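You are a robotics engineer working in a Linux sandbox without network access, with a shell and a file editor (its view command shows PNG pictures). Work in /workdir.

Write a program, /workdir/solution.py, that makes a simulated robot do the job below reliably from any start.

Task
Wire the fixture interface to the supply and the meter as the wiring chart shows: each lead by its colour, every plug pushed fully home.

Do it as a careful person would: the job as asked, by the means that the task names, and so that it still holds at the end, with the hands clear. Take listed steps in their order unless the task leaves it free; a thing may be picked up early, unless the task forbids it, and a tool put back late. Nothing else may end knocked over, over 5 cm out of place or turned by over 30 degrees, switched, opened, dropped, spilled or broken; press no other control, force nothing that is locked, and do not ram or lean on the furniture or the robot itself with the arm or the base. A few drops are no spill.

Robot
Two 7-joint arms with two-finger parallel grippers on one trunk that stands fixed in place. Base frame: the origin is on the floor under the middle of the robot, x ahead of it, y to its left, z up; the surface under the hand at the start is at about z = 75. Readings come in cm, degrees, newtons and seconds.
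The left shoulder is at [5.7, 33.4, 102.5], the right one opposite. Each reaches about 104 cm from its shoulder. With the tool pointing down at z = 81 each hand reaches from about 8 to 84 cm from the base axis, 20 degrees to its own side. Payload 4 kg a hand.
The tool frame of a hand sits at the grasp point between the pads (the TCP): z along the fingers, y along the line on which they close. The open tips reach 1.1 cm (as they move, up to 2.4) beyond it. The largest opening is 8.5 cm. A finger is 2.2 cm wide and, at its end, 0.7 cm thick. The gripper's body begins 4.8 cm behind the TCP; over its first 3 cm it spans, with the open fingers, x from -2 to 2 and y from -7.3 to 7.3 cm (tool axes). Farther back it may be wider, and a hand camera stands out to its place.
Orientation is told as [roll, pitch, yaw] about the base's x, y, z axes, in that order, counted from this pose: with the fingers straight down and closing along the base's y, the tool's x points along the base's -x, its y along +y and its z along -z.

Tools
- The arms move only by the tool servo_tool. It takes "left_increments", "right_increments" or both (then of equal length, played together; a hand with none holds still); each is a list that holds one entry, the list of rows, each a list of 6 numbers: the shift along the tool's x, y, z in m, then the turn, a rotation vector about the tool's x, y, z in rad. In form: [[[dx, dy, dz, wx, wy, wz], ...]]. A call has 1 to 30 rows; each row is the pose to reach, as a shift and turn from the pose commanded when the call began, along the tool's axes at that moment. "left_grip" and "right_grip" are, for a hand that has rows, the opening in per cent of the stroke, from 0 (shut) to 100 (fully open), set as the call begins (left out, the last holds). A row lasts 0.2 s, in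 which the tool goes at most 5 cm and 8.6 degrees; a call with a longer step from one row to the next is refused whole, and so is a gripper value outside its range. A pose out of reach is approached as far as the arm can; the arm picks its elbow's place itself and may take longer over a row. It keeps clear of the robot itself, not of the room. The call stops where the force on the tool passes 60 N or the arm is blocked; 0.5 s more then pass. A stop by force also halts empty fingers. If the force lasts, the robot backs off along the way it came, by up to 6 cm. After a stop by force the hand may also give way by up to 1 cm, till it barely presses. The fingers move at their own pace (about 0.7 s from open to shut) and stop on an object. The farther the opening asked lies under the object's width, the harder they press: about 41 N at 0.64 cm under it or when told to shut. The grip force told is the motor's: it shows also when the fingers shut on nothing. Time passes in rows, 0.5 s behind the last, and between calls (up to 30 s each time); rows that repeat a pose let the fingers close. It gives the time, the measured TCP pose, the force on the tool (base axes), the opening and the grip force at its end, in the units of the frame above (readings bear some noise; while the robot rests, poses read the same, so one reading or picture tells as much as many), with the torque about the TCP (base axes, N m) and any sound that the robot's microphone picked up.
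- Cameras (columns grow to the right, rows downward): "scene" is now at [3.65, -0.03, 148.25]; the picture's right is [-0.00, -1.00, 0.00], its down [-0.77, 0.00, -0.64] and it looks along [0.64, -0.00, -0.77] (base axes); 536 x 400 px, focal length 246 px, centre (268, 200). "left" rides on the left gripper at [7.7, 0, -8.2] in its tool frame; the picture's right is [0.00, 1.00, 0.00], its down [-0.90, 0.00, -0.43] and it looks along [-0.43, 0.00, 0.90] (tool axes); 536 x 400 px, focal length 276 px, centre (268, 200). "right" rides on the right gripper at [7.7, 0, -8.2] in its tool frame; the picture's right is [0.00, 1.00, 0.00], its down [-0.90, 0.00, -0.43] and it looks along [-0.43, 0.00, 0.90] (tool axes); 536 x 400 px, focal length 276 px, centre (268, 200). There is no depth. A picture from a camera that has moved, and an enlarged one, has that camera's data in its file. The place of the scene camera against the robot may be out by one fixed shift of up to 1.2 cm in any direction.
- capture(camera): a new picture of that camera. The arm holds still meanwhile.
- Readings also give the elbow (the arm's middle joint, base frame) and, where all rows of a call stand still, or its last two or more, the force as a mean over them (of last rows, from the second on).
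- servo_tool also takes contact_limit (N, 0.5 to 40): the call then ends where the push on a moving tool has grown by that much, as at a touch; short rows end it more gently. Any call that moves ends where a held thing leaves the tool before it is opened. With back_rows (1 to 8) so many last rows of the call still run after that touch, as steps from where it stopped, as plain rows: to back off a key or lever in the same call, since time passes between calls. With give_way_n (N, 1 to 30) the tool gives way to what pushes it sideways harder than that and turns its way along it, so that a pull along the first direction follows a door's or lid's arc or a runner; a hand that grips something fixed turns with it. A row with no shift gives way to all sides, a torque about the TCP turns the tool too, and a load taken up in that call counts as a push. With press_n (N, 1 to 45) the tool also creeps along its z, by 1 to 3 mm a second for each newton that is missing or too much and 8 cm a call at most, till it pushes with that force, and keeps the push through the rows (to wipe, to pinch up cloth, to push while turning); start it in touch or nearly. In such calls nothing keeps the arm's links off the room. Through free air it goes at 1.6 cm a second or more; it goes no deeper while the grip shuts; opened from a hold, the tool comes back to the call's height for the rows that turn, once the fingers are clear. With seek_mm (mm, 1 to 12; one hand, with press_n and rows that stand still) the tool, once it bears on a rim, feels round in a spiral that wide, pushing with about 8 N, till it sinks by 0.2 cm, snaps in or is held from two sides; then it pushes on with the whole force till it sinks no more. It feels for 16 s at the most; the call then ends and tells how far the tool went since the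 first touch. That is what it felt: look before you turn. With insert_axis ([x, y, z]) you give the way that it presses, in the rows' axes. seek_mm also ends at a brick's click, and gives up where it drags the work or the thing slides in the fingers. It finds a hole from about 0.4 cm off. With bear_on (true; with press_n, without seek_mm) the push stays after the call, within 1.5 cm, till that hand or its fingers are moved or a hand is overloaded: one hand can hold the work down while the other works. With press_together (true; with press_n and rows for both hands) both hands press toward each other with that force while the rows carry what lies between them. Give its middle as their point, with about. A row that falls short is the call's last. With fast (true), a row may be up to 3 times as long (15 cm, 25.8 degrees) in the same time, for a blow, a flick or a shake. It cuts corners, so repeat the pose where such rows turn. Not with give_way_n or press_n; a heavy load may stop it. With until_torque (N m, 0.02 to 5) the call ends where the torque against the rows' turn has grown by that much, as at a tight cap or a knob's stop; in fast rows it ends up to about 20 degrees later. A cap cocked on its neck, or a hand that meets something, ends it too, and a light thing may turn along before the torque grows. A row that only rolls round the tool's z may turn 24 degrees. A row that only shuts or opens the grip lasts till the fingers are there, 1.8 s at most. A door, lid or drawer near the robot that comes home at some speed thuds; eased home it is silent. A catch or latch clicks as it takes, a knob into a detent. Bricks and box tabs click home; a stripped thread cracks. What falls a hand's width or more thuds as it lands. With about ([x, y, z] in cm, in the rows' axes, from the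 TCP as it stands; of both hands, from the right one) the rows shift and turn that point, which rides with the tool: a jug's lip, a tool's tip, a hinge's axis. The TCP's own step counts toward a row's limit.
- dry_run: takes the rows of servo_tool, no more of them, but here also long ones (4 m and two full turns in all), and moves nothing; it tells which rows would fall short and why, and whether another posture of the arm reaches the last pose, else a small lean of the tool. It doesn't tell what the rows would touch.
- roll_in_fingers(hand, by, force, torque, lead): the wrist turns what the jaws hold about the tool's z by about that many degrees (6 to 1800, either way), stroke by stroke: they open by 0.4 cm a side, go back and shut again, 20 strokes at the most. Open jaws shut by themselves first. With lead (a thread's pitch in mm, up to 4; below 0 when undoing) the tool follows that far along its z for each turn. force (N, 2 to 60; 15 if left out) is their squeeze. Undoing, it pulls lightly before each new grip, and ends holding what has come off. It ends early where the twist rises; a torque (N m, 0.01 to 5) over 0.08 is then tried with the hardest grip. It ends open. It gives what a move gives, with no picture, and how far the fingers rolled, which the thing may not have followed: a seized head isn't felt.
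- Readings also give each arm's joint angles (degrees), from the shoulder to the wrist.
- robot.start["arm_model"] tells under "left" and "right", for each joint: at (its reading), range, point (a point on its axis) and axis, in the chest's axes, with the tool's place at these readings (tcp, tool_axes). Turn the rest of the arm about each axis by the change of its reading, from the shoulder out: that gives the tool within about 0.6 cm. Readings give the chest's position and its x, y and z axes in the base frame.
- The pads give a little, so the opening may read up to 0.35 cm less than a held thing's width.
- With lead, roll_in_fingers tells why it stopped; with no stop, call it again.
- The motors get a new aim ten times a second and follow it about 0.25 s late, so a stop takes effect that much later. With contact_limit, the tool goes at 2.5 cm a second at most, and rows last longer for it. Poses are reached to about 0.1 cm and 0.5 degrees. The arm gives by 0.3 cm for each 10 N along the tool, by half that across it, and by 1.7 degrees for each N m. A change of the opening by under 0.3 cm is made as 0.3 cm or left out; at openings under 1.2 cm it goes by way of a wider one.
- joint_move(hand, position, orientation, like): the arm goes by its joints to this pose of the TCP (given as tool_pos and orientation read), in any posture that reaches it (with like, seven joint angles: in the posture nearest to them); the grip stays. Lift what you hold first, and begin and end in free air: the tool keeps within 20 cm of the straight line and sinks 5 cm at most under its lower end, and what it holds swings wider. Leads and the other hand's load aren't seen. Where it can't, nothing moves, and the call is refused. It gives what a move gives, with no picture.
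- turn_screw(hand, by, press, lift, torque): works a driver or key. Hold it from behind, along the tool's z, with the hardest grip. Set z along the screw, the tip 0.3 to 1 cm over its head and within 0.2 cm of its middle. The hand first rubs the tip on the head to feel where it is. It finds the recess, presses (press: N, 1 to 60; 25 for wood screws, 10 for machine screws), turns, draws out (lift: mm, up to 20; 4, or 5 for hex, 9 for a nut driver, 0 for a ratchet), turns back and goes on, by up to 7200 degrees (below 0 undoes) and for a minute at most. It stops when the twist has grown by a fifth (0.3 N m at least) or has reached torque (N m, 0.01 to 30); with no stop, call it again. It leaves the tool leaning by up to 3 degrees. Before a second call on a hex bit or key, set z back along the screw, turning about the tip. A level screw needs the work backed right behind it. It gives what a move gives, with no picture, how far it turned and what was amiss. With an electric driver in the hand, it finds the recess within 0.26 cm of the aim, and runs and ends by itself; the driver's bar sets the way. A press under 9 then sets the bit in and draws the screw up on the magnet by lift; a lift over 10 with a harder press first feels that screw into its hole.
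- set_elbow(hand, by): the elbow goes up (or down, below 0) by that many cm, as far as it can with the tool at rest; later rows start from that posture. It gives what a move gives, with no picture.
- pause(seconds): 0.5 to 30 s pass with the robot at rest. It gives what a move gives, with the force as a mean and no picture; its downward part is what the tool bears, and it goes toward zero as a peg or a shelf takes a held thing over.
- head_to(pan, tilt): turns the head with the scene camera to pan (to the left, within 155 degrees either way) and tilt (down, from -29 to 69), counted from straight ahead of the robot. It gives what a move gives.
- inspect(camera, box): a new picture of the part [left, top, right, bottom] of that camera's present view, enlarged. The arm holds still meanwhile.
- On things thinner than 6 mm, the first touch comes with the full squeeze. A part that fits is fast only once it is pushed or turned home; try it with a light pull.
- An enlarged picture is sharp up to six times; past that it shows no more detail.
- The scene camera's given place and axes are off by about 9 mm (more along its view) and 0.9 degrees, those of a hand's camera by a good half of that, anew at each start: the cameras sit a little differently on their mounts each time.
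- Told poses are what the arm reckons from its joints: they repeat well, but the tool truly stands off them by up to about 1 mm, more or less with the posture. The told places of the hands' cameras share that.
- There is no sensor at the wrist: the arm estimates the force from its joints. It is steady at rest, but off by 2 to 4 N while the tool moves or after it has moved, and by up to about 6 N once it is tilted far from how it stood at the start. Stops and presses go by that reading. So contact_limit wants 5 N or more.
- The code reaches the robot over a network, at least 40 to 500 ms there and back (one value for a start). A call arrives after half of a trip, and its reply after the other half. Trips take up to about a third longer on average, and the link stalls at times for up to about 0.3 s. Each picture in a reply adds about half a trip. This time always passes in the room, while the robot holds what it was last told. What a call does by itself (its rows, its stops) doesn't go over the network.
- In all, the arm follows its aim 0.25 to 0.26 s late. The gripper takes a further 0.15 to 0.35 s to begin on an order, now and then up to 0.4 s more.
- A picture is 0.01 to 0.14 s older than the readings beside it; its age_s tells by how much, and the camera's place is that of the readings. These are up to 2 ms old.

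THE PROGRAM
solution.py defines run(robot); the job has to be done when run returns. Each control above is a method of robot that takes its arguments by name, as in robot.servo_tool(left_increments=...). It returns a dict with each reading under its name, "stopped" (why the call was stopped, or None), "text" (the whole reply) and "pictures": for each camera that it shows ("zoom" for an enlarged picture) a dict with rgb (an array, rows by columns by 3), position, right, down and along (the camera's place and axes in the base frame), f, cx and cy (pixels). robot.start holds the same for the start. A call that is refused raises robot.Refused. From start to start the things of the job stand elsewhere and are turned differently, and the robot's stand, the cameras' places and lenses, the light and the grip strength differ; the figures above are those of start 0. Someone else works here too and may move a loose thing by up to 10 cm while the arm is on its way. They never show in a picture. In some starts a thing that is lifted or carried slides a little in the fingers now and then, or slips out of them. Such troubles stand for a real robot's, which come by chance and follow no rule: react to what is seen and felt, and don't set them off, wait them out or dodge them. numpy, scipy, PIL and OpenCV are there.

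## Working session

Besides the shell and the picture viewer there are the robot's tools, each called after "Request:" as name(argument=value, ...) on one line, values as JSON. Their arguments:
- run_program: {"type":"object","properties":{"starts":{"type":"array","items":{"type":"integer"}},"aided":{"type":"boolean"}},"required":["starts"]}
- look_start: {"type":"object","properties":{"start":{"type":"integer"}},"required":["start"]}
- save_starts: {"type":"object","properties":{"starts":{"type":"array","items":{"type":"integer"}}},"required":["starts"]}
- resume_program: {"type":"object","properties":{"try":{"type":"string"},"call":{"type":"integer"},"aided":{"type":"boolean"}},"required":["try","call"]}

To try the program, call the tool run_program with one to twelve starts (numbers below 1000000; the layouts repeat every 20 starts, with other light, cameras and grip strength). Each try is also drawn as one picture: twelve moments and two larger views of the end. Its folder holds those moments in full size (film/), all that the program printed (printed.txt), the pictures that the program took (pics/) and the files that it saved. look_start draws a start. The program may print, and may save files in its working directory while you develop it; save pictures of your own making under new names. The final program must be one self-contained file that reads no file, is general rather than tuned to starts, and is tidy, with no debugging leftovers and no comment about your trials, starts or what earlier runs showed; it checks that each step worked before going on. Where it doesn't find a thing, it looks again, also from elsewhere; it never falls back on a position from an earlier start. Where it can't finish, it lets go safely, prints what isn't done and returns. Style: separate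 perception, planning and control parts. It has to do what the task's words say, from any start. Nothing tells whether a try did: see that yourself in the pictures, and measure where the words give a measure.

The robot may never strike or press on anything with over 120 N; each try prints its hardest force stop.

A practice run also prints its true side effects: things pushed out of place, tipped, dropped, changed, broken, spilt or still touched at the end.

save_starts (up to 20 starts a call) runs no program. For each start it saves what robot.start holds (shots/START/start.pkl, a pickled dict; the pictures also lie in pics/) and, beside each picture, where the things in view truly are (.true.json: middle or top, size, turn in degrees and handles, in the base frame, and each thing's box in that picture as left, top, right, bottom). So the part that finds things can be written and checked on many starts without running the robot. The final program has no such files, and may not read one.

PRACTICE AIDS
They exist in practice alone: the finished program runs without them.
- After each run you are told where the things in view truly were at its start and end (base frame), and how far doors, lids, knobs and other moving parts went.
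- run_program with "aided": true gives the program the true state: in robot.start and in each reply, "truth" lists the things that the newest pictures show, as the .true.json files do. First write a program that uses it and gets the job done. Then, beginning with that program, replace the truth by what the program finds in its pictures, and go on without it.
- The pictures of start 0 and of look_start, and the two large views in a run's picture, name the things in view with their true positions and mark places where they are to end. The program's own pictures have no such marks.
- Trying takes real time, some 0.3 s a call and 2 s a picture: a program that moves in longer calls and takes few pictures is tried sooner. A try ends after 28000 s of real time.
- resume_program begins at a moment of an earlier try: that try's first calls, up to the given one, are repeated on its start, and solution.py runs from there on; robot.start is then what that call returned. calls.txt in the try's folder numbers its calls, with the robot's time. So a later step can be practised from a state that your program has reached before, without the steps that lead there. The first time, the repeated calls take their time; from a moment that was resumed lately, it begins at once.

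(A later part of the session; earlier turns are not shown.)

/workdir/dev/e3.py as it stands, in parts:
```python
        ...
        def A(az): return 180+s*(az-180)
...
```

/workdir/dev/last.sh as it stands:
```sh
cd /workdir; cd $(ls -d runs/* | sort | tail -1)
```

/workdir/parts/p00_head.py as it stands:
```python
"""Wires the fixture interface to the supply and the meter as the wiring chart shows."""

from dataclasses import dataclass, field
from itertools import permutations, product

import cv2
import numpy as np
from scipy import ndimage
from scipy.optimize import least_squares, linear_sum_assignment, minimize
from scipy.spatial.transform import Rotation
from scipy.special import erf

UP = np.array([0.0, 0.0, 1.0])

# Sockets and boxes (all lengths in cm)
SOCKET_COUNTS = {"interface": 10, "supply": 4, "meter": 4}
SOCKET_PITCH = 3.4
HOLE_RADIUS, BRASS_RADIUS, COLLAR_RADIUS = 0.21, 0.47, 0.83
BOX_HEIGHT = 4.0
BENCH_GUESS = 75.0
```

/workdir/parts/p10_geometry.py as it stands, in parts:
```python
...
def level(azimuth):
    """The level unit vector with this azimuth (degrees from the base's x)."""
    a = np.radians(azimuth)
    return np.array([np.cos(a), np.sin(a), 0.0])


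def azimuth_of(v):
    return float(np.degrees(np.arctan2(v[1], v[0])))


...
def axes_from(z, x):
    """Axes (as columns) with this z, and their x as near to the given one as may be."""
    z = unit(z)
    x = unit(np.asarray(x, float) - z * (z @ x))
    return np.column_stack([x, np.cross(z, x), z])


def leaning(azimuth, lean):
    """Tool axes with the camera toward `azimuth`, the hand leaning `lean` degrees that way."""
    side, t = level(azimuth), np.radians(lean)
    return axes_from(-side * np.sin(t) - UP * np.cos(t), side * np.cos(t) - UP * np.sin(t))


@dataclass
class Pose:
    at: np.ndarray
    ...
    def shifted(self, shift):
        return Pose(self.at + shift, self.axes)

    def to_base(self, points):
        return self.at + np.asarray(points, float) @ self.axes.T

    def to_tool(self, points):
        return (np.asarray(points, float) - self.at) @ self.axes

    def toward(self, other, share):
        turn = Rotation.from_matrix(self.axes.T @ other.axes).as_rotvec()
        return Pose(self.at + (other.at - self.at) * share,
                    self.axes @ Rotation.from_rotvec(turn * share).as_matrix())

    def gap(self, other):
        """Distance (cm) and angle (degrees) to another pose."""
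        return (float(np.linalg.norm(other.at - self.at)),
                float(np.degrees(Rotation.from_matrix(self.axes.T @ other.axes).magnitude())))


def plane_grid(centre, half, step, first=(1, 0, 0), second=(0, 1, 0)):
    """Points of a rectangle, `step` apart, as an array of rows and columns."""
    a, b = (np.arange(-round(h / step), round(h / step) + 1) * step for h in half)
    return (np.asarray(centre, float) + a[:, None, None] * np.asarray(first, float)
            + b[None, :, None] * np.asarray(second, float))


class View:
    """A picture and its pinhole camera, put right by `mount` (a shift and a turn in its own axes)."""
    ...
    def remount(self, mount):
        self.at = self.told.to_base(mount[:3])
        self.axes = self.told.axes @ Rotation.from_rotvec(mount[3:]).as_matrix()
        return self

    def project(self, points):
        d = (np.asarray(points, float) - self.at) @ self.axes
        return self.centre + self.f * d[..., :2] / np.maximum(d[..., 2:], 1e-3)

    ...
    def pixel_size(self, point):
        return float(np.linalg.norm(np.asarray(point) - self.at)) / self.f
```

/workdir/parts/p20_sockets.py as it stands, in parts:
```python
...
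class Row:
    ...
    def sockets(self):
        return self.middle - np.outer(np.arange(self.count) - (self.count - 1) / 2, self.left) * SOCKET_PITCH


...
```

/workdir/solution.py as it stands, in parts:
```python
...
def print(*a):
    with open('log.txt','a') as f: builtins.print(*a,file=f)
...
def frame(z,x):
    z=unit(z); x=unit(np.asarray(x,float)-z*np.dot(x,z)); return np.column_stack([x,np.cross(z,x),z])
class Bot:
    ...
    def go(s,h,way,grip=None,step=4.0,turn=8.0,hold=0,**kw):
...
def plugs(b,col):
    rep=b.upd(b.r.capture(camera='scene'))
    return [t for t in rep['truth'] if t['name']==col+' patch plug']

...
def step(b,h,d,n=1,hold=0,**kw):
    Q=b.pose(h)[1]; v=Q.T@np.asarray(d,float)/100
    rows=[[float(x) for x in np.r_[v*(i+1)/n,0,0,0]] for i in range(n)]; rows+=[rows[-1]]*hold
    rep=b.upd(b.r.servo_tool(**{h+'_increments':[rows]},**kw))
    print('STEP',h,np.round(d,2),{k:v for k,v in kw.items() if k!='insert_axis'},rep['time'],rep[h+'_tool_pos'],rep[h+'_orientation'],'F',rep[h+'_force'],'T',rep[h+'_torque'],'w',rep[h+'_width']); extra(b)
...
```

View /workdir/tmp/a.png

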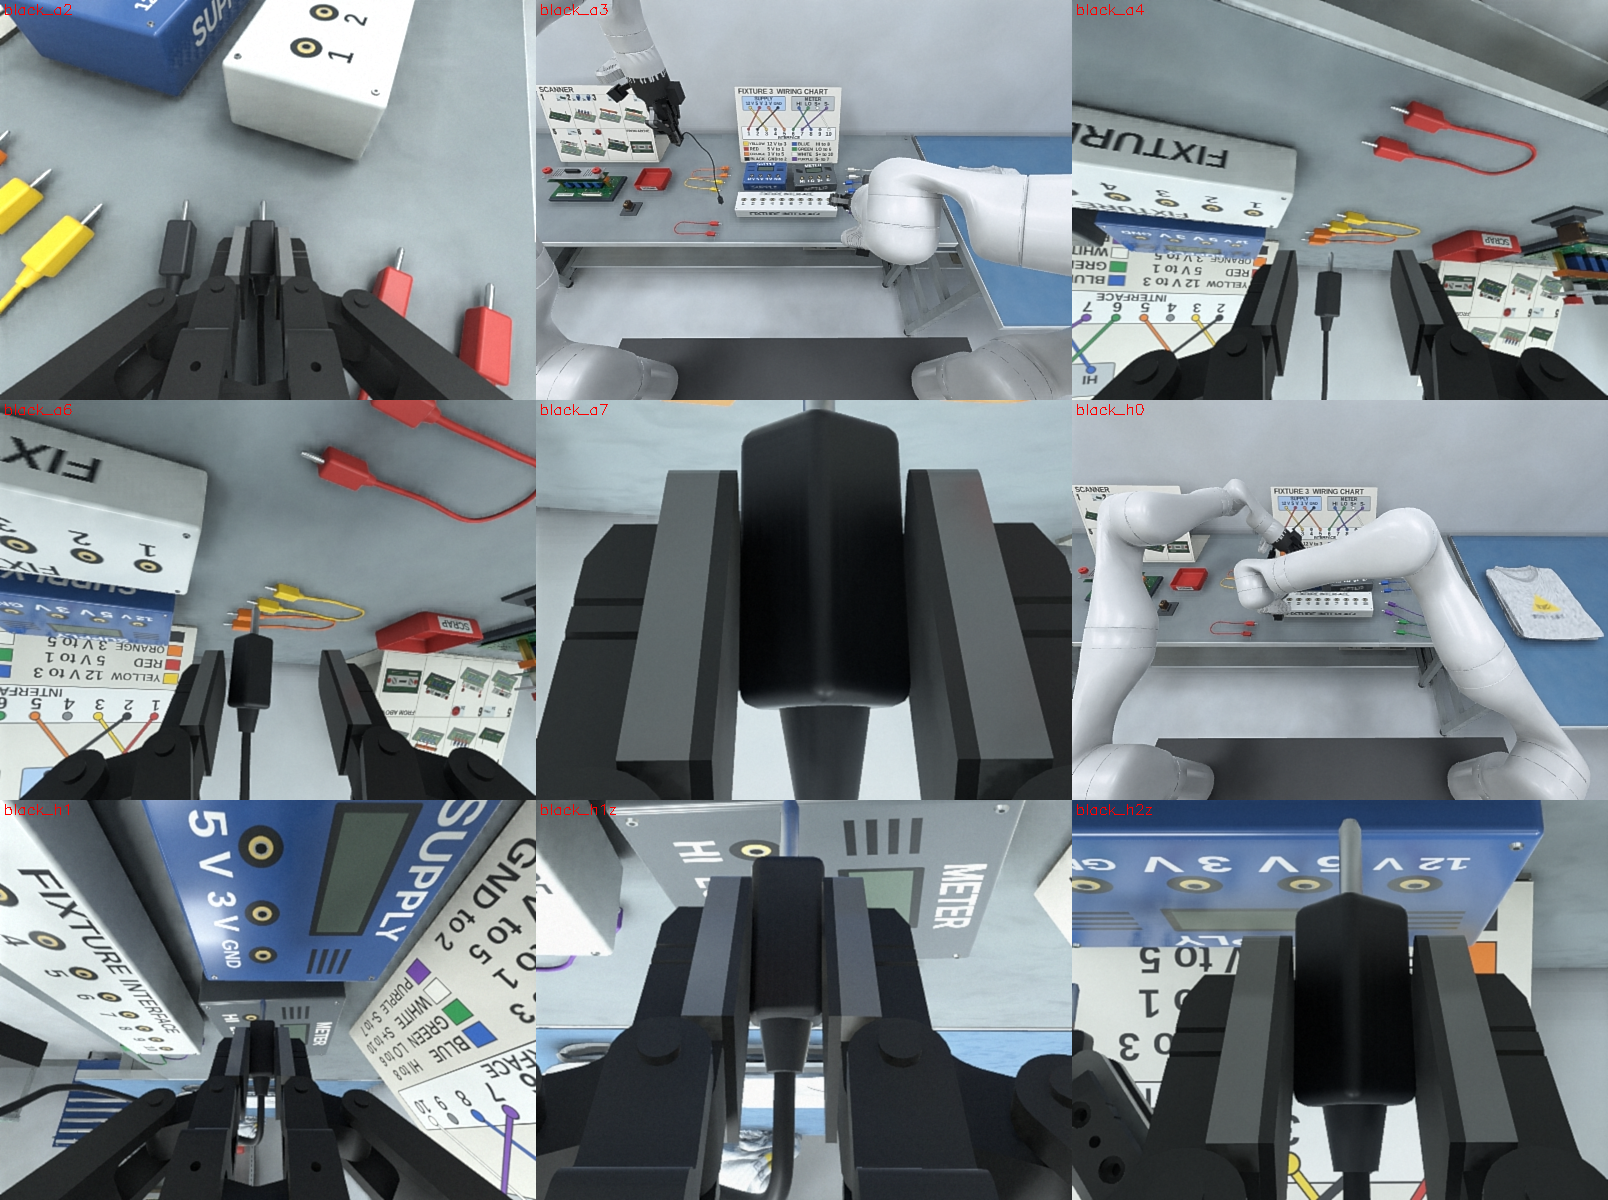

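```bash
cd /workdir; 
python - <<'E'
import re
s=open('parts/p10_geometry.py').read()
a=s.index('def leaning'); b=s.index('@dataclass\nclass Pose')
s=s[:a]+s[b:]
a=s.index('    def toward(self'); b=s.index('    def gap(self')
s=s[:a]+'''    def carrying(self, other):
        """The pose in the base frame of something that has the pose `other` in this frame."""
        return Pose(self.to_base(other.at), self.axes @ other.axes)

    def seeing(self, other):
        """The pose in this frame of something that has the pose `other` in the base frame."""
        return Pose(self.to_tool(other.at), self.axes.T @ other.axes)

    def nudged(self, change):
        """Shifted by three numbers (cm) and turned by three more (rad), all in its own axes."""
        return self.carrying(Pose(np.asarray(change[:3], float), Rotation.from_rotvec(change[3:]).as_matrix()))

'''+s[b:]
a=s.index('def plane_grid')
s=s[:a]+'''def stance(at, azimuth, lean=0.0, roll=0.0):
    """A tool pose with the camera toward `azimuth`, the hand leaning that way by `lean`, rolled about that line."""
    return Pose(np.asarray(at, float),
                Rotation.from_euler("ZXY", [azimuth, roll, lean], degrees=True).as_matrix() * [1, -1, -1])


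def stance_angles(pose):
    """Azimuth, lean and roll of a tool pose."""
    return Rotation.from_matrix(pose.axes * [1, -1, -1]).as_euler("ZXY", degrees=True)[[0, 2, 1]]


'''+s[a:]
open('parts/p10_geometry.py','w').write(s)
s=open('parts/p00_head.py').read().replace('BOX_HEIGHT = 4.0','BOX_HEIGHT = 4.8')
s=s.rstrip('\n')+'''

# Plugs and leads
BODY_LENGTH, BODY_WIDTH, BODY_ROUNDING = 2.75, 1.3, 0.15
PIN_LENGTH, BOOT_LENGTH, CORD_LENGTH = 1.35, 0.85, 24.0
TIP = np.array([0.0, 0.0, BODY_LENGTH / 2 + PIN_LENGTH])

# The robot
SHOULDER = np.array([5.7, 33.4, 102.5])
SHOULDER_TO_WRIST, WRIST_TO_TOOL = 73.5, 31.0
STROKE = 8.5
ROW_CM, ROW_DEGREES, ROWS_PER_CALL = 4.5, 8.0, 30


class Setback(Exception):
    """A step didn't work; the job may still be taken up again from what the senses tell."""


'''
open('parts/p00_head.py','w').write(s)
E
cat > parts/p60_control.py <<'E'
# ============================================================================
# Control: hands and cameras
# ============================================================================

class Hand:
    """One arm: its readings, the pose it was last told, and how the plug lies in its fingers."""

    def __init__(self, name, side):
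        self.name, self.side = name, side
        self.shoulder = SHOULDER * [1, side, 1]
        self.pose = self.aim = self.hold = None
        self.width, self.force = STROKE, np.zeros(3)

    def note(self, reply):
        if f"{self.name}_tool_pos" in reply:
            turn = Rotation.from_euler("xyz", reply[f"{self.name}_orientation"], degrees=True).as_matrix()
            self.pose = Pose(np.array(reply[f"{self.name}_tool_pos"], float), turn * [-1, 1, -1])
            self.width = float(reply[f"{self.name}_width"])
            self.force = np.array(reply[f"{self.name}_force"], float)

    def numbers(self, pose):
        """Place, azimuth, lean and roll; the azimuth is counted the way round that the last joint can go."""
        azimuth, lean, roll = stance_angles(pose)
        seam = 140 + 0.5 * self.side * azimuth_of(pose.at - self.shoulder)
        return np.r_[pose.at, self.side * ((self.side * azimuth - seam) % 360 + seam), lean, roll]

    def stretch(self, pose):
        """How far the wrist would be from the shoulder."""
        return float(np.linalg.norm(pose.to_base([0, 0, -WRIST_TO_TOOL]) - self.shoulder))

    def rows(self, poses):
        steps = [self.aim.seeing(pose) for pose in poses]
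        return [[np.r_[step.at / 100, Rotation.from_matrix(step.axes).as_rotvec()].tolist() for step in steps]]


def eased_shares(full_rows):
    """Shares of a way, row by row, that begin and end gently."""
    count = int(np.ceil(full_rows)) + 2
    middles = np.arange(count) + 0.5
    speeds = np.minimum(1.0, np.minimum(middles, count - middles) / 2)
    return np.cumsum(speeds) / speeds.sum() if count > 3 else np.array([0.5, 1.0])


class Machine:
    """The robot's controls, in terms of poses and views."""

    def __init__(self, robot):
        self.robot = robot
        self.left, self.right = Hand("left", 1), Hand("right", -1)
        self.hands = {"left": self.left, "right": self.right}
        self.mounts = {camera: np.zeros(6) for camera in ("scene", "left", "right")}
        self.note(robot.start)
        self.whole = {camera: View(robot.start["pictures"][camera]) for camera in self.mounts}
        self.camera_in_tool = {name: hand.pose.seeing(self.whole[name].told) for name, hand in self.hands.items()}
        for hand in self.hands.values():
            hand.aim = hand.pose

    def note(self, reply):
        for hand in self.hands.values():
            hand.note(reply)
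        return reply

    def servo(self, poses, openings=(), **options):
        """One call that takes each hand through its list of poses."""
        for hand, way in poses.items():
            options[f"{hand.name}_increments"] = hand.rows(way)
        for hand, opening in dict(openings).items():
            options[f"{hand.name}_grip"] = 100 * opening / STROKE
        reply = self.note(self.robot.servo_tool(**options))
        for hand in self.hands.values():
            hand.aim = poses[hand][-1] if hand in poses else hand.aim
            if reply["stopped"] or "press_n" in options and hand in poses or hand.pose.gap(hand.aim)[0] > 1.0:
                hand.aim = hand.pose
        return reply

    def check_holds(self):
        lost = [hand for hand in self.hands.values() if hand.hold and hand.width < 0.6 * BODY_WIDTH]
        for hand in lost:
            hand.hold = None
        if lost:
            raise Setback("a plug slipped out of the fingers")

    def move(self, goals, pace=1.0, openings=(), **options):
        """Takes the hands to their goals together, and checks that they are there and still hold their plugs."""
        ends = {hand: (hand.numbers(hand.aim), hand.numbers(goal)) for hand, goal in goals.items()}
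        length = max(max(np.linalg.norm((b - a)[:3]) / ROW_CM, np.linalg.norm((b - a)[3:]) / ROW_DEGREES * 1.1)
                     for a, b in ends.values()) / pace
        calls = max(1, int(np.ceil(length / (ROWS_PER_CALL - 3))))
        for call in range(calls):
            shares = (call + np.r_[eased_shares(length / calls), 1.0]) / calls
            ways = {hand: [stance(n[:3], *n[3:]) for n in a + np.outer(shares, b - a)] for hand, (a, b) in ends.items()}
            reply = self.servo(ways, openings, **options)
            self.check_holds()
            if reply["stopped"]:
                raise Setback("a move was stopped: " + reply["stopped"])
            for hand, way in ways.items():
                distance, angle = hand.pose.gap(way[-1])
                if distance > 1.0 or angle > 4.0:
                    hand.aim = hand.pose
                    raise Setback(f"the {hand.name} hand can't get to where it was sent")

    def settle(self, goals):
        """Takes out what the hands still lack of their goals."""
        off = {hand: goal for hand, goal in goals.items() if hand.pose.gap(goal)[0] > 0.08}
        for hand in off:
            hand.aim = hand.pose
        if off:
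            self.move(off)

    def set_fingers(self, openings):
        self.servo({hand: [hand.aim] * 3 for hand in openings}, openings)

    def wait(self, seconds):
        self.note(self.robot.pause(seconds=seconds))
        self.check_holds()

    def camera(self, name):
        """The whole view of a camera as it stands now, without a new picture."""
        view = copy(self.whole[name])
        if name in self.hands:
            view.told = self.hands[name].pose.carrying(self.camera_in_tool[name])
        return view.remount(self.mounts[name])

    def capture(self, name):
        self.whole[name] = View(self.note(self.robot.capture(camera=name))["pictures"][name], self.mounts[name])
        return self.whole[name]

    def look(self, name, point, radius):
        """An enlarged picture of what lies within `radius` of a point."""
        view = self.camera(name)
        half = np.minimum(view.size / view.size[1] * max(radius / view.pixel_size(point), 34), view.size / 2)
        middle = np.clip(view.project(point), half, view.size - half)
        box = [int(edge) for edge in np.r_[middle - half, middle + half]]
        return View(self.note(self.robot.inspect(camera=name, box=box))["pictures"]["zoom"], self.mounts[name])


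E
sed -i 's/^from dataclasses import dataclass, field/from copy import copy\nfrom dataclasses import dataclass, field/' parts/p00_head.py
cat > dev/log.py <<'E'

# ---- development overlay -------------------------------------------------
import builtins, pickle, time
np.set_printoptions(suppress=True, precision=2, linewidth=220)
def log(*a):
    with open('log.txt','a') as f: builtins.print(*a,file=f)
class Spy:
    def __init__(s,robot):
        s.r=robot; s.start=robot.start; s.Refused=robot.Refused; s.n=0; s.last=dict(robot.start); s.tag=''; s.t0=time.time(); s.truth=robot.start.get('truth')
    def __getattr__(s,name):
        fn=getattr(s.r,name)
        def call(**kw):
            s.n+=1
            try: rep=fn(**kw)
            except s.r.Refused as e:
                log(s.n,'REFUSED',name,e); raise
            s.last.update(rep)
            if rep.get('truth') is not None: s.truth=rep['truth']
            if name in('capture','inspect'):
                pic=dict(list(rep['pictures'].values())[0]); fn_=f"{s.n:03d}_{s.tag}_{kw['camera']}"
                cv2.imwrite(fn_+'.png',pic.pop('rgb')[...,::-1])
                pickle.dump(dict(pic=pic,camera=kw['camera'],truth=rep.get('truth'),extra=getattr(s,'extra',lambda:None)(),read={k:v for k,v in s.last.items() if k not in('pictures','arm_model','truth','text')}),open(fn_+'.pkl','wb'))
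                log(s.n,'PIC',fn_)
            elif name=='dry_run': log(s.n,'DRY',{k:v for k,v in rep.items() if k not in ('truth','pictures','text') and not k.startswith(('left_','right_','chest','head'))},rep['text'][:400].replace('\n',' | '))
            else:
                hs=[h for h in('left','right') if h+'_increments' in kw]
                txt=[l for l in rep['text'].split('\n') if not l.startswith(('time','left_','right_','chest','head'))]
                log(s.n,name[:5],'t',rep.get('time'),'r%d'%(time.time()-s.t0),{k:(round(v,1) if isinstance(v,float) else v) for k,v in kw.items() if 'incre' not in k and k!='insert_axis'} or '',*[f"{h[0].upper()} {rep[h+'_tool_pos']} {rep[h+'_orientation']} F{rep[h+'_force']} w{rep[h+'_width']} J{[int(j) for j in rep[h+'_joint angles']]}".replace(', ',',') for h in hs],' | '.join(txt)[:420])
            return rep
        return call
E
cat > dev/e6.py <<'E'
def true_plugs(spy,colour):
    return [t for t in spy.truth if t['name']==colour+' patch plug']
def looking(m,hand,point,azimuth,lean,distance):
    pose=stance([0,0,0],azimuth,lean); cam=pose.carrying(m.camera_in_tool[hand.name])
    return pose.shifted(point-cam.axes[:,2]*distance-cam.at)
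def run(robot):
    spy=Spy(robot); m=Machine(spy)
    rows={'interface':Row(np.array([59.49,4.04,79.8]),-0.3,10),'supply':Row(np.array([71.52,12.97,79.8]),-0.3,4),'meter':Row(np.array([70.75,-6.65,79.8]),5.1,4)}
    def park(): m.move({h:stance([42,h.side*40,112],h.side*200) for h in m.hands.values()})
    park(); m.note(spy.head_to(pan=0,tilt=50)); m.capture('scene')
    h=m.left
    for p in (stance([60,30,90],270,-52),stance([85,30,80],270,-52),stance([42,40,112],130)):
        spy.dry_run(left_increments=h.rows([p]))
    m.look('scene',rows['supply'].middle,6); log(spy.truth)
    for colour,box,k,j in [('black','supply',3,1),('orange','supply',2,4),('red','supply',1,0),('yellow','supply',0,2),('blue','meter',0,7),('green','meter',1,5),('white','meter',2,9),('purple','meter',3,6)]:
        log('=====',colour); s=1 if box=='supply' else -1
        N,F=(m.left,m.right) if s>0 else (m.right,m.left); I=rows['interface']
        spy.tag=colour+'_a'; m.look('scene',I.middle+I.left*s*32-UP*4+I.back*3,20)
        P=true_plugs(spy,colour)
        if len(P)<2:
            for dx in (14,-8,3):
                m.look('scene',I.middle+I.left*s*26-UP*4+I.back*dx,6); P=true_plugs(spy,colour)
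                if len(P)==2: break
        log(P)
        best=None
        for lean,roll in ((52,0),(48,0),(30,0),(10,0),(0,0),(0,10),(0,20)):
            for t in sorted(P,key=lambda t:t['centre'][0]):
                az=t['yaw']+90; c=np.r_[t['centre'][:2],75.65]-level(az)*0.17
                g=stance([0,0,0],az,-lean,-s*roll)
                low=max((g.to_base([x,y,2.35])@-UP) for x in(-1.1,1.1) for y in(-1.4,1.4))
                g=g.shifted(c-level(az)*np.interp(lean,[0,52],[0,1.65])+UP*(low-0.65+0.15)-(g.axes[:,1]@UP)*(low-0.5)*level(az+90)*-1*(roll!=0))
                if N.stretch(g)<72.5 and best is None: best=(g,c,az,lean,roll)
        g,c,az,lean,roll=best; log('grasp',g.at,az,lean,roll,N.stretch(g))
        def pulled(h,p):
            while h.stretch(p)>72: p=p.shifted(-level(azimuth_of(p.at-h.shoulder))*0.5)
            return p
        m.move({N:pulled(N,g.shifted(UP*20))},openings={N:2.8})
        m.move({N:pulled(N,g.shifted(UP*9))}); spy.tag=colour+'_b'; m.look(N.name,c,5)
        m.move({N:g.shifted(UP*2.5)}); spy.tag=colour+'_c'; m.look(N.name,c,3.5)
        m.move({N:g},pace=0.2); m.settle({N:g}); m.set_fingers({N:0})
        N.hold=N.pose.seeing(Pose(c,axes_from(level(az),UP))); log('hold',N.hold.at,N.hold.axes[:,2])
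        spy.tag=colour+'_d'; m.look(N.name,c,3.5)
        m.move({N:pulled(N,g.shifted(UP*8))},pace=0.5)
        m.move({N:pulled(N,stance(g.at+UP*30,az,-15))},pace=0.6)
        spot=I.middle+I.left*s*25+I.back*0+UP*5
        def hang_and_catch(H,C):
            azH,azC=((s*450,s*200) if H is N else (s*200,s*450))
            m.move({H:stance(spot+UP*26+level(azH)*4.7,azH)},pace=0.7)
            spy.tag=colour+'_e'; m.look(H.name,H.pose.carrying(H.hold).at,3.5)
            m.move({C:stance(spot+level(azC)*22+UP*18,azC,20)},openings={C:3.85})
            def low():
                T=true_plugs(spy,colour); log('  ',[(t['centre'],t.get('yaw'),t.get('tilt')) for t in T]); return min(T,key=lambda t:t['centre'][2]) if T else None
            spy.tag=colour+'_f'; m.look('scene',spot,8); low()
            for d in (25,-15):
                m.move({C:looking(m,C,spot,azC+s*d*(1 if C is F else -1),20,28)}); m.look(C.name,spot,7); t=low()
            m.look(C.name,spot,7); t=low()
            c=np.array(t['centre'])+UP*0.17
            az=azC+(t['yaw']-azC+45)%90-45
            if C is N and s*az>470: az=azC
            log('catch az',az,'offset',H.pose.at-c)
            g=stance(c+UP*1.65+level(az)*1.4,az,40)
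            m.move({C:g.shifted(level(az)*7)}); spy.tag=colour+'_g'; m.look(C.name,c,4); low()
            m.move({C:g},pace=0.4); m.settle({C:g}); spy.tag=colour+'_h'; m.look(C.name,c,3.5); low()
            m.set_fingers({C:0}); spy.tag=colour+'_i'; m.look(C.name,c,3.5); t=low()
            C.hold=C.pose.seeing(Pose(c,axes_from(-UP,level(az)))); log('hold',C.hold.at,'true',C.pose.to_tool(np.array(t['centre'])+UP*0.17))
            m.move({C:C.aim.shifted(UP*5)},pace=0.4)
        hang_and_catch(N,F)
        if lean<45:
            m.move({N:stance(spot+UP*16+level(s*90)*12,s*450,20),F:stance(spot+UP*16,s*200,20)},pace=0.6)
            N.hold=None; m.set_fingers({N:4}); m.move({N:N.aim.nudged([0,0,-8,0,0,0]).shifted(level(s*90)*6)},pace=0.6)
            hang_and_catch(F,N)
        S={N:rows[box].sockets()[k],F:I.sockets()[j]}; A={N:rows[box].heading+s*90,F:I.heading+180}
        def over(h,up,out=0):
            d=h.hold.axes[:,2]; p=stance([0,0,0],A[h],np.degrees(np.arctan2(d[0],d[2])))
            return p.shifted(S[h]+UP*up+level(A[h])*out-p.carrying(h.hold).to_base(TIP))
        mid=spot-(S[N]+S[F])/2; mid[2]=0
        m.move({h:over(h,15,3).shifted(mid*0.7) for h in S},pace=0.6)
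        m.move({h:over(h,15,3) for h in S},pace=0.6)
        m.move({h:over(h,1.0,3) for h in S},pace=0.5)
        m.move({h:over(h,0.4) for h in S},pace=0.3); m.settle({h:over(h,0.4) for h in S})
        for h in S:
            spy.tag=colour+'_j'; m.look(h.name,S[h]+UP*2,3.8); log('  ',S[h],[(t['centre'],t.get('yaw'),t.get('tilt')) for t in true_plugs(spy,colour)])
        for h in S:
            ax=(h.aim.axes.T@-UP).tolist()
            m.servo({h:[h.aim]*5},press_n=12,seek_mm=5,insert_axis=ax)
            m.servo({h:[h.aim]*10},press_n=20,insert_axis=ax)
        for h in S: h.hold=None
        m.set_fingers({h:2.3 for h in S})
        for h in S:
            spy.tag=colour+'_k'; m.look(h.name,S[h]+UP*2,3.8); log('  ',S[h],[(t['centre'],t.get('yaw'),t.get('tilt')) for t in true_plugs(spy,colour)])
        m.move({h:h.aim.shifted(level(A[h])*5+UP*1.5) for h in S},pace=0.3)
        for h in S:
            spy.tag=colour+'_l'; m.look(h.name,S[h]+UP*2,4)
        m.move({h:h.aim.shifted(level(A[h])*5+UP*16) for h in S},pace=0.7)
        park(); spy.tag=colour+'_m'; m.look('scene',I.middle+I.back*5+UP*3,15)
E
cat > dev/build.sh <<'E'
#!/bin/bash
# usage: build.sh [overlay files...]
cd /workdir; cat parts/p*.py "$@" > solution.py; python -m py_compile solution.py && wc -l solution.py
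E
chmod +x dev/build.sh; dev/build.sh dev/log.py dev/e6.py
```

```text
558 solution.py
```

Request:
run_program(starts=[0], aided=true)

```text
start 0: the program crashed; ended at 4 s after 4 calls; force stops 0; side effects: none; picture: runs/009_start0/film.png
truly, at the start (base frame, cm): yellow patch lead middle [71.4, 40.5, 75.3]; yellow patch plug middle [67.6, 32.4, 75.6], turned 169.0 degrees; yellow patch plug middle [71.8, 31.6, 75.6], turned 169.0 degrees; red patch lead middle [50.2, 37.8, 75.3]; red patch plug middle [47.6, 29.2, 75.6], turned 177.0 degrees; red patch plug middle [51.8, 29.0, 75.6], turned 177.0 degrees; orange patch lead middle [77.1, 39.1, 75.3]; orange patch plug middle [75.6, 30.3, 75.6], turned -176.0 degrees; orange patch plug middle [79.8, 30.6, 75.6], turned -176.0 degrees; black patch lead middle [57.0, 37.7, 75.3]; black patch plug middle [58.2, 28.9, 75.6], turned -159.0 degrees; black patch plug middle [62.1, 30.4, 75.6], turned -159.0 degrees; blue patch lead middle [70.7, -29.2, 75.3]; blue patch plug middle [67.5, -20.8, 75.6], turned 7.0 degrees; blue patch plug middle [71.6, -20.3, 75.6], turned 7.0 degrees; green patch lead middle [49.1, -32.2, 75.4]
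truly, at the end (base frame, cm): yellow patch lead middle [71.4, 40.5, 75.3]; yellow patch plug middle [67.6, 32.4, 75.6], turned 169.0 degrees; yellow patch plug middle [71.8, 31.6, 75.6], turned 169.0 degrees; red patch lead middle [50.2, 37.8, 75.3]; red patch plug middle [47.6, 29.2, 75.6], turned 177.0 degrees; red patch plug middle [51.8, 29.0, 75.6], turned 177.0 degrees; orange patch lead middle [77.1, 39.1, 75.3]; orange patch plug middle [75.6, 30.3, 75.6], turned -176.0 degrees; orange patch plug middle [79.8, 30.6, 75.6], turned -176.0 degrees; black patch lead middle [57.0, 37.7, 75.3]; black patch plug middle [58.2, 28.9, 75.6], turned -159.0 degrees; black patch plug middle [62.1, 30.4, 75.6], turned -159.0 degrees; blue patch lead middle [70.7, -29.2, 75.3]; blue patch plug middle [67.5, -20.8, 75.6], turned 7.0 degrees; blue patch plug middle [71.6, -20.3, 75.6], turned 7.0 degrees; green patch lead middle [49.1, -32.2, 75.4]
Traceback (most recent call last):
  File "solution.py", line 473, in run
    park(); m.note(spy.head_to(pan=0,tilt=50)); m.capture('scene')
                                                ~~~~~~~~~^^^^^^^^^
  File "solution.py", line 422, in capture
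    self.whole[name] = View(self.note(self.robot.capture(camera=name))["pictures"][name], self.mounts[name])
                                      ~~~~~~~~~~~~~~~~~~^^^^^^^^^^^^^
  File "solution.py", line 455, in call
    pickle.dump(dict(pic=pic,camera=kw['camera'],truth=rep.get('truth'),extra=getattr(s,'extra',lambda:None)(),read={k:v for k,v in s.last.items() if k not in('pictures','arm_model','truth','text')}),open(fn_+'.pkl','wb'))
                                                                              ~~~~~~~~~~~~~~~~~~~~~~~~~~~~~~^^
  File "solution.py", line 447, in call
    try: rep=fn(**kw)
             ~~^^^^^^
Refused: no such method
```

```bash
cd /workdir; sed -i "s/s.tag=''; s.t0/s.tag=''; s.extra=lambda:None; s.t0/; s/getattr(s,'extra',lambda:None)()/s.extra()/" dev/log.py; dev/build.sh dev/log.py dev/e6.py
```

```text
558 solution.py
```

Request:
run_program(starts=[0], aided=true)

```text
start 0: the program crashed; ended at 45 s after 29 calls; force stops 0; side effects: patch black a is still touched; picture: runs/010_start0/film.png
truly, at the start (base frame, cm): yellow patch lead middle [71.4, 40.5, 75.3]; yellow patch plug middle [67.6, 32.4, 75.6], turned 169.0 degrees; yellow patch plug middle [71.8, 31.6, 75.6], turned 169.0 degrees; red patch lead middle [50.2, 37.8, 75.3]; red patch plug middle [47.6, 29.2, 75.6], turned 177.0 degrees; red patch plug middle [51.8, 29.0, 75.6], turned 177.0 degrees; orange patch lead middle [77.1, 39.1, 75.3]; orange patch plug middle [75.6, 30.3, 75.6], turned -176.0 degrees; orange patch plug middle [79.8, 30.6, 75.6], turned -176.0 degrees; black patch lead middle [57.0, 37.7, 75.3]; black patch plug middle [58.2, 28.9, 75.6], turned -159.0 degrees; black patch plug middle [62.1, 30.4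, 75.6], turned -159.0 degrees; blue patch lead middle [70.7, -29.2, 75.3]; blue patch plug middle [67.5, -20.8, 75.6], turned 7.0 degrees; blue patch plug middle [71.6, -20.3, 75.6], turned 7.0 degrees; green patch lead middle [49.1, -32.2, 75.4]
truly, at the end (base frame, cm): yellow patch lead middle [71.4, 40.5, 75.3]; yellow patch plug middle [67.6, 32.4, 75.6], turned 169.0 degrees; yellow patch plug middle [71.8, 31.6, 75.6], turned 169.0 degrees; red patch lead middle [50.2, 37.8, 75.3]; red patch plug middle [47.6, 29.2, 75.6], turned 177.0 degrees; red patch plug middle [51.8, 29.0, 75.6], turned 177.0 degrees; orange patch lead middle [77.1, 39.1, 75.3]; orange patch plug middle [75.6, 30.3, 75.6], turned -176.0 degrees; orange patch plug middle [79.8, 30.6, 75.6], turned -176.0 degrees; black patch lead middle [60.1, 28.5, 100.5]; black patch plug middle [59.6, 33.5, 108.1], turned 0.0 degrees; black patch plug middle [59.0, 28.3, 85.6], turned 158.0 degrees; blue patch lead middle [70.7, -29.2, 75.3]; blue patch plug middle [67.5, -20.8, 75.6], turned 7.0 degrees; blue patch plug middle [71.6, -20.3, 75.6], turned 7.0 degrees; green patch lead middle [49.1, -32.2, 75.4]
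Traceback (most recent call last):
  File "solution.py", line 530, in run
    hang_and_catch(N,F)
    ~~~~~~~~~~~~~~^^^^^
  File "solution.py", line 525, in hang_and_catch
    m.move({C:g.shifted(level(az)*7)}); spy.tag=colour+'_g'; m.look(C.name,c,4); low()
    ~~~~~~^^^^^^^^^^^^^^^^^^^^^^^^^^^^
  File "solution.py", line 397, in move
    raise Setback(f"the {hand.name} hand can't get to where it was sent")
<run_path>.Setback: the right hand can't get to where it was sent
```

```bash
cd /workdir; . dev/last.sh; cut -c1-900 log.txt
```

```text
1 servo t 2.6 r0  L [42.05,39.98,112.09] [-0.2,0.0,20.1] F[0.2,0.1,-0.6] w8.53 J[-59,15,-63,83,13,89,156] R [41.96,-40.02,112.02] [0.0,-0.2,-19.7] F[-0.9,-2.0,-1.0] w8.53 J[-19,7,-10,85,1,87,170] left joints allow a turn about the tool's z of: [60.0, -340.0] | right joints allow a turn about the tool's z of: [350.0, 0.0]
2 head_ t 3.8 r1 {'pan': 0, 'tilt': 50} 
3 PIC 003__scene
4 DRY {'stopped': None, 'every row is in reach': ''} every row is in reach
5 DRY {'stopped': None, 'left hand would fall short': 'row 1 (row 1: joint 4 at its end (1 is at the shoulder); short by 15.4 cm and 24.0 degrees; no clear posture reaches the last pose from here; it does with the tool turned by [0.0, -18.0, 24.0] degrees about the base axes)'} left hand would fall short: row 1 (row 1: joint 4 at its end (1 is at the shoulder); short by 15.4 cm and 24.0 degrees; no clear posture reaches the last pose from here; it does with the tool turned by [0.0, -18.0, 24.0] degrees about the base axes)
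6 DRY {'stopped': None, 'left hand would fall short': 'row 1 (row 1: joint 6, 7 at its end (1 is at the shoulder); short by 0.1 cm and 5.0 degrees; another posture of the arm reaches the last pose)'} left hand would fall short: row 1 (row 1: joint 6, 7 at its end (1 is at the shoulder); short by 0.1 cm and 5.0 degrees; another posture of the arm reaches the last pose)
7 PIC 007__scene
[{'name': 'yellow patch lead', 'centre': [71.4, 40.5, 75.3], 'corners': [[70.8, 45.4, 75.2], [68.1, 34.7, 75.6], [72.2, 33.9, 75.6], [74.0, 44.6, 75.2]], 'top_z': 75.6}, {'name': 'yellow patch plug', 'centre': [67.6, 32.4, 75.6], 'size': [1.3, 1.3, 5.0], 'yaw': 169.0, 'tilt': 90, 'foot_top_z': [75.0, 76.3]}, {'name': 'yellow patch plug', 'centre': [71.8, 31.6, 75.6], 'size': [1.3, 1.3, 5.0], 'yaw': 169.0, 'tilt': 90, 'foot_top_z': [75.0, 76.3]}, {'name': 'red patch lead', 'centre': [50.2, 37.8, 75.3], 'corners': [[49.0, 42.6, 75.2], [47.7, 31.6, 75.6], [51.9, 31.4, 75.6], [52.3, 42.1, 75.2]], 'top_z': 75.6}, {'name': 'red patch plug', 'centre': [47.6, 29.2, 75.6], 'size': [1.3, 1.3, 5.0], 'yaw': 177.0, 'tilt': 90, 'foot_top_z': [75.0, 76.3]}, {'name': 'red patch plug', 'centre': [51.8, 29.0, 75.6], 'size': [1.3, 1.3, 5.0], 'yaw': 177.0, 'tilt': 90, 'foot_top_z': [75.0, 76.3]}, {'name': '
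===== black
8 PIC 008_black_a_scene
[{'name': 'black patch plug', 'centre': [58.2, 28.9, 75.6], 'size': [1.3, 1.3, 5.0], 'yaw': -159.0, 'tilt': 90, 'foot_top_z': [75.0, 76.3]}, {'name': 'black patch plug', 'centre': [62.1, 30.4, 75.6], 'size': [1.3, 1.3, 5.0], 'yaw': -159.0, 'tilt': 90, 'foot_top_z': [75.0, 76.3]}]
grasp [57.55 30.6  77.46] -69.0 52 0 47.881673247352815
9 servo t 9.8 r4 {'left_grip': 32.9} L [57.51,30.64,97.5] [0.2,51.8,111.3] F[-1.5,-0.1,2.0] w2.76 J[-54,44,-49,95,-26,50,102] left joints allow a turn about the tool's z of: [150.0, -300.0]
10 servo t 11.7 r4  L [57.52,30.55,86.44] [0.2,51.8,111.2] F[-1.2,0.7,2.3] w2.76 J[-53,56,-46,99,-23,37,110] left joints allow a turn about the tool's z of: [140.0, -320.0]
11 PIC 011_black_b_left
12 servo t 13.7 r5  L [57.51,30.6,79.91] [0.2,51.8,111.2] F[-0.6,0.0,2.9] w2.76 J[-52,65,-45,99,-21,32,114] left joints allow a turn about the tool's z of: [130.0, -330.0]
13 PIC 013_black_c_left
14 servo t 15.9 r6  L [57.55,30.62,77.48] [0.2,51.8,111.2] F[-0.7,-0.2,1.7] w2.76 J[-52,68,-44,99,-20,30,116] left joints allow a turn about the tool's z of: [130.0, -330.0]
15 servo t 17.8 r7 {'left_grip': 0.0} L [57.56,30.63,77.49] [0.1,51.8,111.2] F[-0.5,-0.4,2.1] w1.27 J[-52,68,-44,99,-20,30,116] left joints allow a turn about the tool's z of: [130.0, -330.0]
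hold [-0.41  0.02  2.45] [0.62 0.   0.79]
16 PIC 016_black_d_left
17 servo t 20.2 r8  L [57.51,30.64,85.45] [0.1,51.8,111.2] F[-1.8,0.7,-0.2] w1.27 J[-53,58,-47,99,-21,36,110] left joints allow a turn about the tool's z of: [140.0, -320.0]
18 servo t 23.2 r11  L [57.54,30.6,107.43] [-0.1,14.9,110.9] F[-0.4,-0.5,0.7] w1.27 J[-23,27,-29,70,0,78,66] left joints allow a turn about the tool's z of: [150.0, -260.0]
19 servo t 27.8 r14  L [58.65,32.17,109.08] [0.0,7.3,-169.6] F[-1.4,1.1,-0.1] w1.33 J[-3,24,-8,67,5,81,-15] left joints allow a turn about the tool's z of: [220.0, -170.0]
20 servo t 32.3 r17  L [59.61,33.75,110.82] [-0.1,0.2,-90.0] F[-1.4,0.8,-1.1] w1.33 J[3,32,8,51,-4,96,-86] left joints allow a turn about the tool's z of: [280.0, -100.0]
21 PIC 021_black_e_left
22 servo t 36.7 r21 {'right_grip': 45.3} R [38.91,21.55,102.76] [0.0,-20.0,19.8] F[-0.9,-1.9,0.3] w3.8 J[50,39,-32,61,37,73,117] right joints allow a turn about the tool's z of: [340.0, -60.0]
23 PIC 023_black_f_scene
   [([59.6, 33.5, 108.2], -1.0, 39), ([60.0, 28.5, 85.6], 160.0, 4)]
24 servo t 39.2 r23  R [52.63,22.03,99.36] [0.2,-20.1,45.0] F[-1.0,-1.4,0.3] w3.8 J[36,51,-40,48,37,69,158] right joints allow a turn about the tool's z of: [360.0, -20.0]
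25 PIC 025_black_f_right
   [([59.6, 33.5, 108.1], -1.0, 39), ([60.1, 28.7, 85.6], 159.0, 4)]
26 servo t 42.0 r25  R [49.69,28.14,99.4] [0.0,-19.9,5.1] F[-0.9,-2.6,0.7] w3.8 J[60,68,-24,1,41,97,127] right joints allow a turn about the tool's z of: [300.0, -40.0]
27 PIC 027_black_f_right
   [([59.6, 33.5, 108.2], 0.0, 39), ([59.0, 28.3, 85.6], 158.0, 4)]
28 PIC 028_black_f_right
   [([59.6, 33.5, 108.1], 0.0, 39), ([59.0, 28.3, 85.6], 158.0, 4)]
catch az 158.0 offset [ 0.61  5.44 25.05]
29 servo t 44.9 r27  R [50.53,29.94,92.13] [0.4,-32.2,-11.1] F[0.0,-2.1,0.9] w3.8 J[66,76,-13,2,44,92,105] right hand out of reach, approached as far as the arm can: row 5 (row 5: joint 4 at its end (1 is at the shoulder); short by 2.5 cm and 7.0 degrees) | right joints allow a turn about the tool's z of: [280.0, -70.0]
```

```bash
cd /workdir; cat > dev/e7.py <<'E'
def true_plugs(spy,colour):
    return [t for t in spy.truth if t['name']==colour+' patch plug']
def run(robot):
    spy=Spy(robot); m=Machine(spy)
    for i in range(30):
        m.wait(0.5); r=spy.r.inspect(camera='scene',box=[130,100,230,250]); 
        log(spy.last['time'],[(t['centre'],t.get('yaw'),t.get('tilt')) for t in r['truth'] if t['name']=='black patch plug'])
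E
dev/build.sh dev/log.py dev/e7.py; sed -n 15,24p runs/010_start0/calls.txt | cut -c1-150
```

```text
470 solution.py
15 17.8 s servo_tool
16 18.0 s inspect
17 20.2 s servo_tool
18 23.2 s servo_tool
19 27.8 s servo_tool
20 32.3 s servo_tool
21 32.5 s inspect
22 36.7 s servo_tool
23 36.9 s inspect
24 39.2 s servo_tool
```

Request:
resume_program(try="010_start0", call=20, aided=true)

```text
start 0: the program crashed; ended at 32 s after 0 calls; force stops 0; side effects: patch black a is still touched; picture: runs/011_start0/film.png
truly, at the start (base frame, cm): yellow patch lead middle [71.4, 40.5, 75.3]; yellow patch plug middle [67.6, 32.4, 75.6], turned 169.0 degrees; yellow patch plug middle [71.8, 31.6, 75.6], turned 169.0 degrees; red patch lead middle [50.2, 37.8, 75.3]; red patch plug middle [47.6, 29.2, 75.6], turned 177.0 degrees; red patch plug middle [51.8, 29.0, 75.6], turned 177.0 degrees; orange patch lead middle [77.1, 39.1, 75.3]; orange patch plug middle [75.6, 30.3, 75.6], turned -176.0 degrees; orange patch plug middle [79.8, 30.6, 75.6], turned -176.0 degrees; black patch lead middle [57.0, 37.7, 75.3]; black patch plug middle [58.2, 28.9, 75.6], turned -159.0 degrees; black patch plug middle [62.1, 30.4, 75.6], turned -159.0 degrees; blue patch lead middle [70.7, -29.2, 75.3]; blue patch plug middle [67.5, -20.8, 75.6], turned 7.0 degrees; blue patch plug middle [71.6, -20.3, 75.6], turned 7.0 degrees; green patch lead middle [49.1, -32.2, 75.4]
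truly, at the end (base frame, cm): yellow patch lead middle [71.4, 40.5, 75.3]; yellow patch plug middle [67.6, 32.4, 75.6], turned 169.0 degrees; yellow patch plug middle [71.8, 31.6, 75.6], turned 169.0 degrees; red patch lead middle [50.2, 37.8, 75.3]; red patch plug middle [47.6, 29.2, 75.6], turned 177.0 degrees; red patch plug middle [51.8, 29.0, 75.6], turned 177.0 degrees; orange patch lead middle [77.1, 39.1, 75.3]; orange patch plug middle [75.6, 30.3, 75.6], turned -176.0 degrees; orange patch plug middle [79.8, 30.6, 75.6], turned -176.0 degrees; black patch lead middle [59.1, 29.1, 100.5]; black patch plug middle [59.6, 33.5, 108.2], turned -1.0 degrees; black patch plug middle [56.6, 30.3, 85.9], turned 151.0 degrees; blue patch lead middle [70.7, -29.2, 75.3]; blue patch plug middle [67.5, -20.8, 75.6], turned 7.0 degrees; blue patch plug middle [71.6, -20.3, 75.6], turned 7.0 degrees; green patch lead middle [49.1, -32.2, 75.4]
Traceback (most recent call last):
  File "solution.py", line 467, in run
    spy=Spy(robot); m=Machine(spy)
                      ~~~~~~~^^^^^
  File "solution.py", line 350, in __init__
    self.whole = {camera: View(robot.start["pictures"][camera]) for camera in self.mounts}
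                               ~~~~~~~~~~~~~~~~~~~~~~~^^^^^^^^
KeyError: 'scene'
```

```bash
cd /workdir; . dev/last.sh; grep -v pause log.txt | cut -c1-200
```

```text
grep: log.txt: No such file or directory
```

```bash
cd /workdir; python - <<'E'
s=open('dev/log.py').read()
s=s.replace("s.truth=robot.start.get('truth')\n","s.truth=robot.start.get('truth')\n        if len(s.start.get('pictures') or {})<3: s.start=dict(s.start,pictures={c:robot.capture(camera=c)['pictures'][c] for c in('scene','left','right')})\n")
open('dev/log.py','w').write(s)
E
dev/build.sh dev/log.py dev/e7.py
```

```text
471 solution.py
```

Request:
resume_program(try="010_start0", call=20, aided=true)

```text
start 0: the program ran to its end; ended at 78 s after 63 calls; force stops 0; side effects: patch black a is still touched; picture: runs/012_start0/film.png
truly, at the start (base frame, cm): yellow patch lead middle [71.4, 40.5, 75.3]; yellow patch plug middle [67.6, 32.4, 75.6], turned 169.0 degrees; yellow patch plug middle [71.8, 31.6, 75.6], turned 169.0 degrees; red patch lead middle [50.2, 37.8, 75.3]; red patch plug middle [47.6, 29.2, 75.6], turned 177.0 degrees; red patch plug middle [51.8, 29.0, 75.6], turned 177.0 degrees; orange patch lead middle [77.1, 39.1, 75.3]; orange patch plug middle [75.6, 30.3, 75.6], turned -176.0 degrees; orange patch plug middle [79.8, 30.6, 75.6], turned -176.0 degrees; black patch lead middle [57.0, 37.7, 75.3]; black patch plug middle [58.2, 28.9, 75.6], turned -159.0 degrees; black patch plug middle [62.1, 30.4, 75.6], turned -159.0 degrees; blue patch lead middle [70.7, -29.2, 75.3]; blue patch plug middle [67.5, -20.8, 75.6], turned 7.0 degrees; blue patch plug middle [71.6, -20.3, 75.6], turned 7.0 degrees; green patch lead middle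 [49.1, -32.2, 75.4]
truly, at the end (base frame, cm): yellow patch lead middle [71.4, 40.5, 75.3]; yellow patch plug middle [67.6, 32.4, 75.6], turned 169.0 degrees; yellow patch plug middle [71.8, 31.6, 75.6], turned 169.0 degrees; red patch lead middle [50.2, 37.8, 75.3]; red patch plug middle [47.6, 29.2, 75.6], turned 177.0 degrees; red patch plug middle [51.8, 29.0, 75.6], turned 177.0 degrees; orange patch lead middle [77.1, 39.1, 75.3]; orange patch plug middle [75.6, 30.3, 75.6], turned -176.0 degrees; orange patch plug middle [79.8, 30.6, 75.6], turned -176.0 degrees; black patch lead middle [60.1, 28.5, 100.5]; black patch plug middle [59.6, 33.5, 108.1], turned 0.0 degrees; black patch plug middle [59.0, 28.3, 85.6], turned 158.0 degrees; blue patch lead middle [70.7, -29.2, 75.3]; blue patch plug middle [67.5, -20.8, 75.6], turned 7.0 degrees; blue patch plug middle [71.6, -20.3, 75.6], turned 7.0 degrees; green patch lead middle [49.1, -32.2, 75.4]
```

```bash
cd /workdir; . dev/last.sh; grep -v pause log.txt | sed 's/.*39), //' | tr '\n' ' ' | cut -c1-2000; grep -v pause log.txt | cut -d' ' -f1 | tr '\n' ' '
```

```text
([59.2, 29.4, 85.6], 158.0, 6)] ([57.7, 30.3, 85.7], 154.0, 9)] ([57.6, 28.4, 85.7], 155.0, 5)] ([58.6, 27.4, 85.7], 157.0, 2)] ([59.0, 28.3, 85.6], 158.0, 4)] ([59.0, 28.3, 85.6], 158.0, 4)] ([59.0, 28.3, 85.6], 158.0, 4)] ([59.0, 28.3, 85.6], 158.0, 4)] ([59.0, 28.3, 85.6], 158.0, 4)] ([59.0, 28.3, 85.6], 158.0, 4)] ([59.0, 28.3, 85.6], 158.0, 4)] ([59.0, 28.3, 85.6], 158.0, 4)] ([59.0, 28.3, 85.6], 158.0, 4)] ([59.0, 28.3, 85.6], 158.0, 4)] ([59.0, 28.3, 85.6], 158.0, 4)] ([59.0, 28.3, 85.6], 158.0, 4)] ([59.0, 28.3, 85.6], 158.0, 4)] ([59.0, 28.3, 85.6], 158.0, 4)] ([59.0, 28.3, 85.6], 158.0, 4)] ([59.0, 28.3, 85.6], 158.0, 4)] ([59.0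, 28.3, 85.6], 158.0, 4)] ([59.0, 28.3, 85.6], 158.0, 4)] ([59.0, 28.3, 85.6], 158.0, 4)] ([59.0, 28.3, 85.6], 158.0, 4)] ([59.0, 28.3, 85.6], 158.0, 4)] ([59.0, 28.3, 85.6], 158.0, 4)] ([59.0, 28.3, 85.6], 158.0, 4)] ([59.0, 28.3, 85.6], 158.0, 4)] ([59.0, 28.3, 85.6], 158.0, 4)] ([59.0, 28.3, 85.6], 158.0, 4)] 
34.4 35.8 37.4 38.9 40.4 41.8 43.4 44.9 46.4 47.9 49.4 50.9 52.3 53.8 55.2 56.7 58.2 59.7 61.2 62.8 64.3 65.8 67.2 68.8 70.3 71.8 73.3 74.8 76.2 77.7 
```

```bash
cd /workdir; python - <<'E'
s=open('dev/e6.py').read()
s=s.replace("h.side*200) for h in m.hands.values()})","h.side*230) for h in m.hands.values()})")
a=s.index("    h=m.left\n"); b=s.index("    for colour,box,k,j")
s=s[:a]+"    m.look('scene',rows['supply'].middle+[0,-3,0],3); log([t['name'] for t in spy.truth],[t for t in spy.truth if 'patch' not in t['name']])\n"+s[b:]
s=s.replace("spot=I.middle+I.left*s*25+I.back*0+UP*5","spot=I.middle+I.left*s*25+UP*6; spot[0]=np.clip(52,spot[0]-4,spot[0]+6)")
a=s.index("            azH,azC=");b=s.index("            def low():")
s=s[:a]+'''            if H is N: m.move({H:stance(spot+UP*25+level(s*450)*5,s*450)},pace=0.7); azC,azV=s*200,s*255
            else: m.move({H:stance(spot+UP*23+level(-s*135)*7,-s*135,80)},pace=0.7); azC,azV=s*445,s*400
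            spy.tag=colour+'_e'; m.look(H.name,H.pose.carrying(H.hold).at,3.5)
'''+s[b:]
a=s.index("            for d in (25,-15):");b=s.index("            log('catch az'")
s=s[:a]+'''            V=pulled(C,looking(m,C,spot,azV,25,28))
            m.move({C:V.shifted(level(azV)*8+UP*3)},openings={C:3.85}); m.move({C:V})
            for i in range(8):
                m.look(C.name,spot,7); t0=low(); m.wait(0.5); m.look(C.name,spot,7); t=low()
                if t0['centre']==t['centre']: break
            c=np.array(t['centre'])+UP*0.17
            az=azC+np.clip((t['yaw']-azC+45)%90-45,-20,20)
'''+s[b:]
s=s.replace("m.move({N:stance(spot+UP*16+level(s*90)*12,s*450,20),F:stance(spot+UP*16,s*200,20)},pace=0.6)","m.move({N:stance(spot+UP*18+level(s*90)*12,s*450,20),F:stance(spot+UP*18+level(-s*135)*5,-s*135,60)},pace=0.6)")
open('dev/e6.py','w').write(s)
E
dev/build.sh dev/log.py dev/e6.py
```

```text
556 solution.py
```

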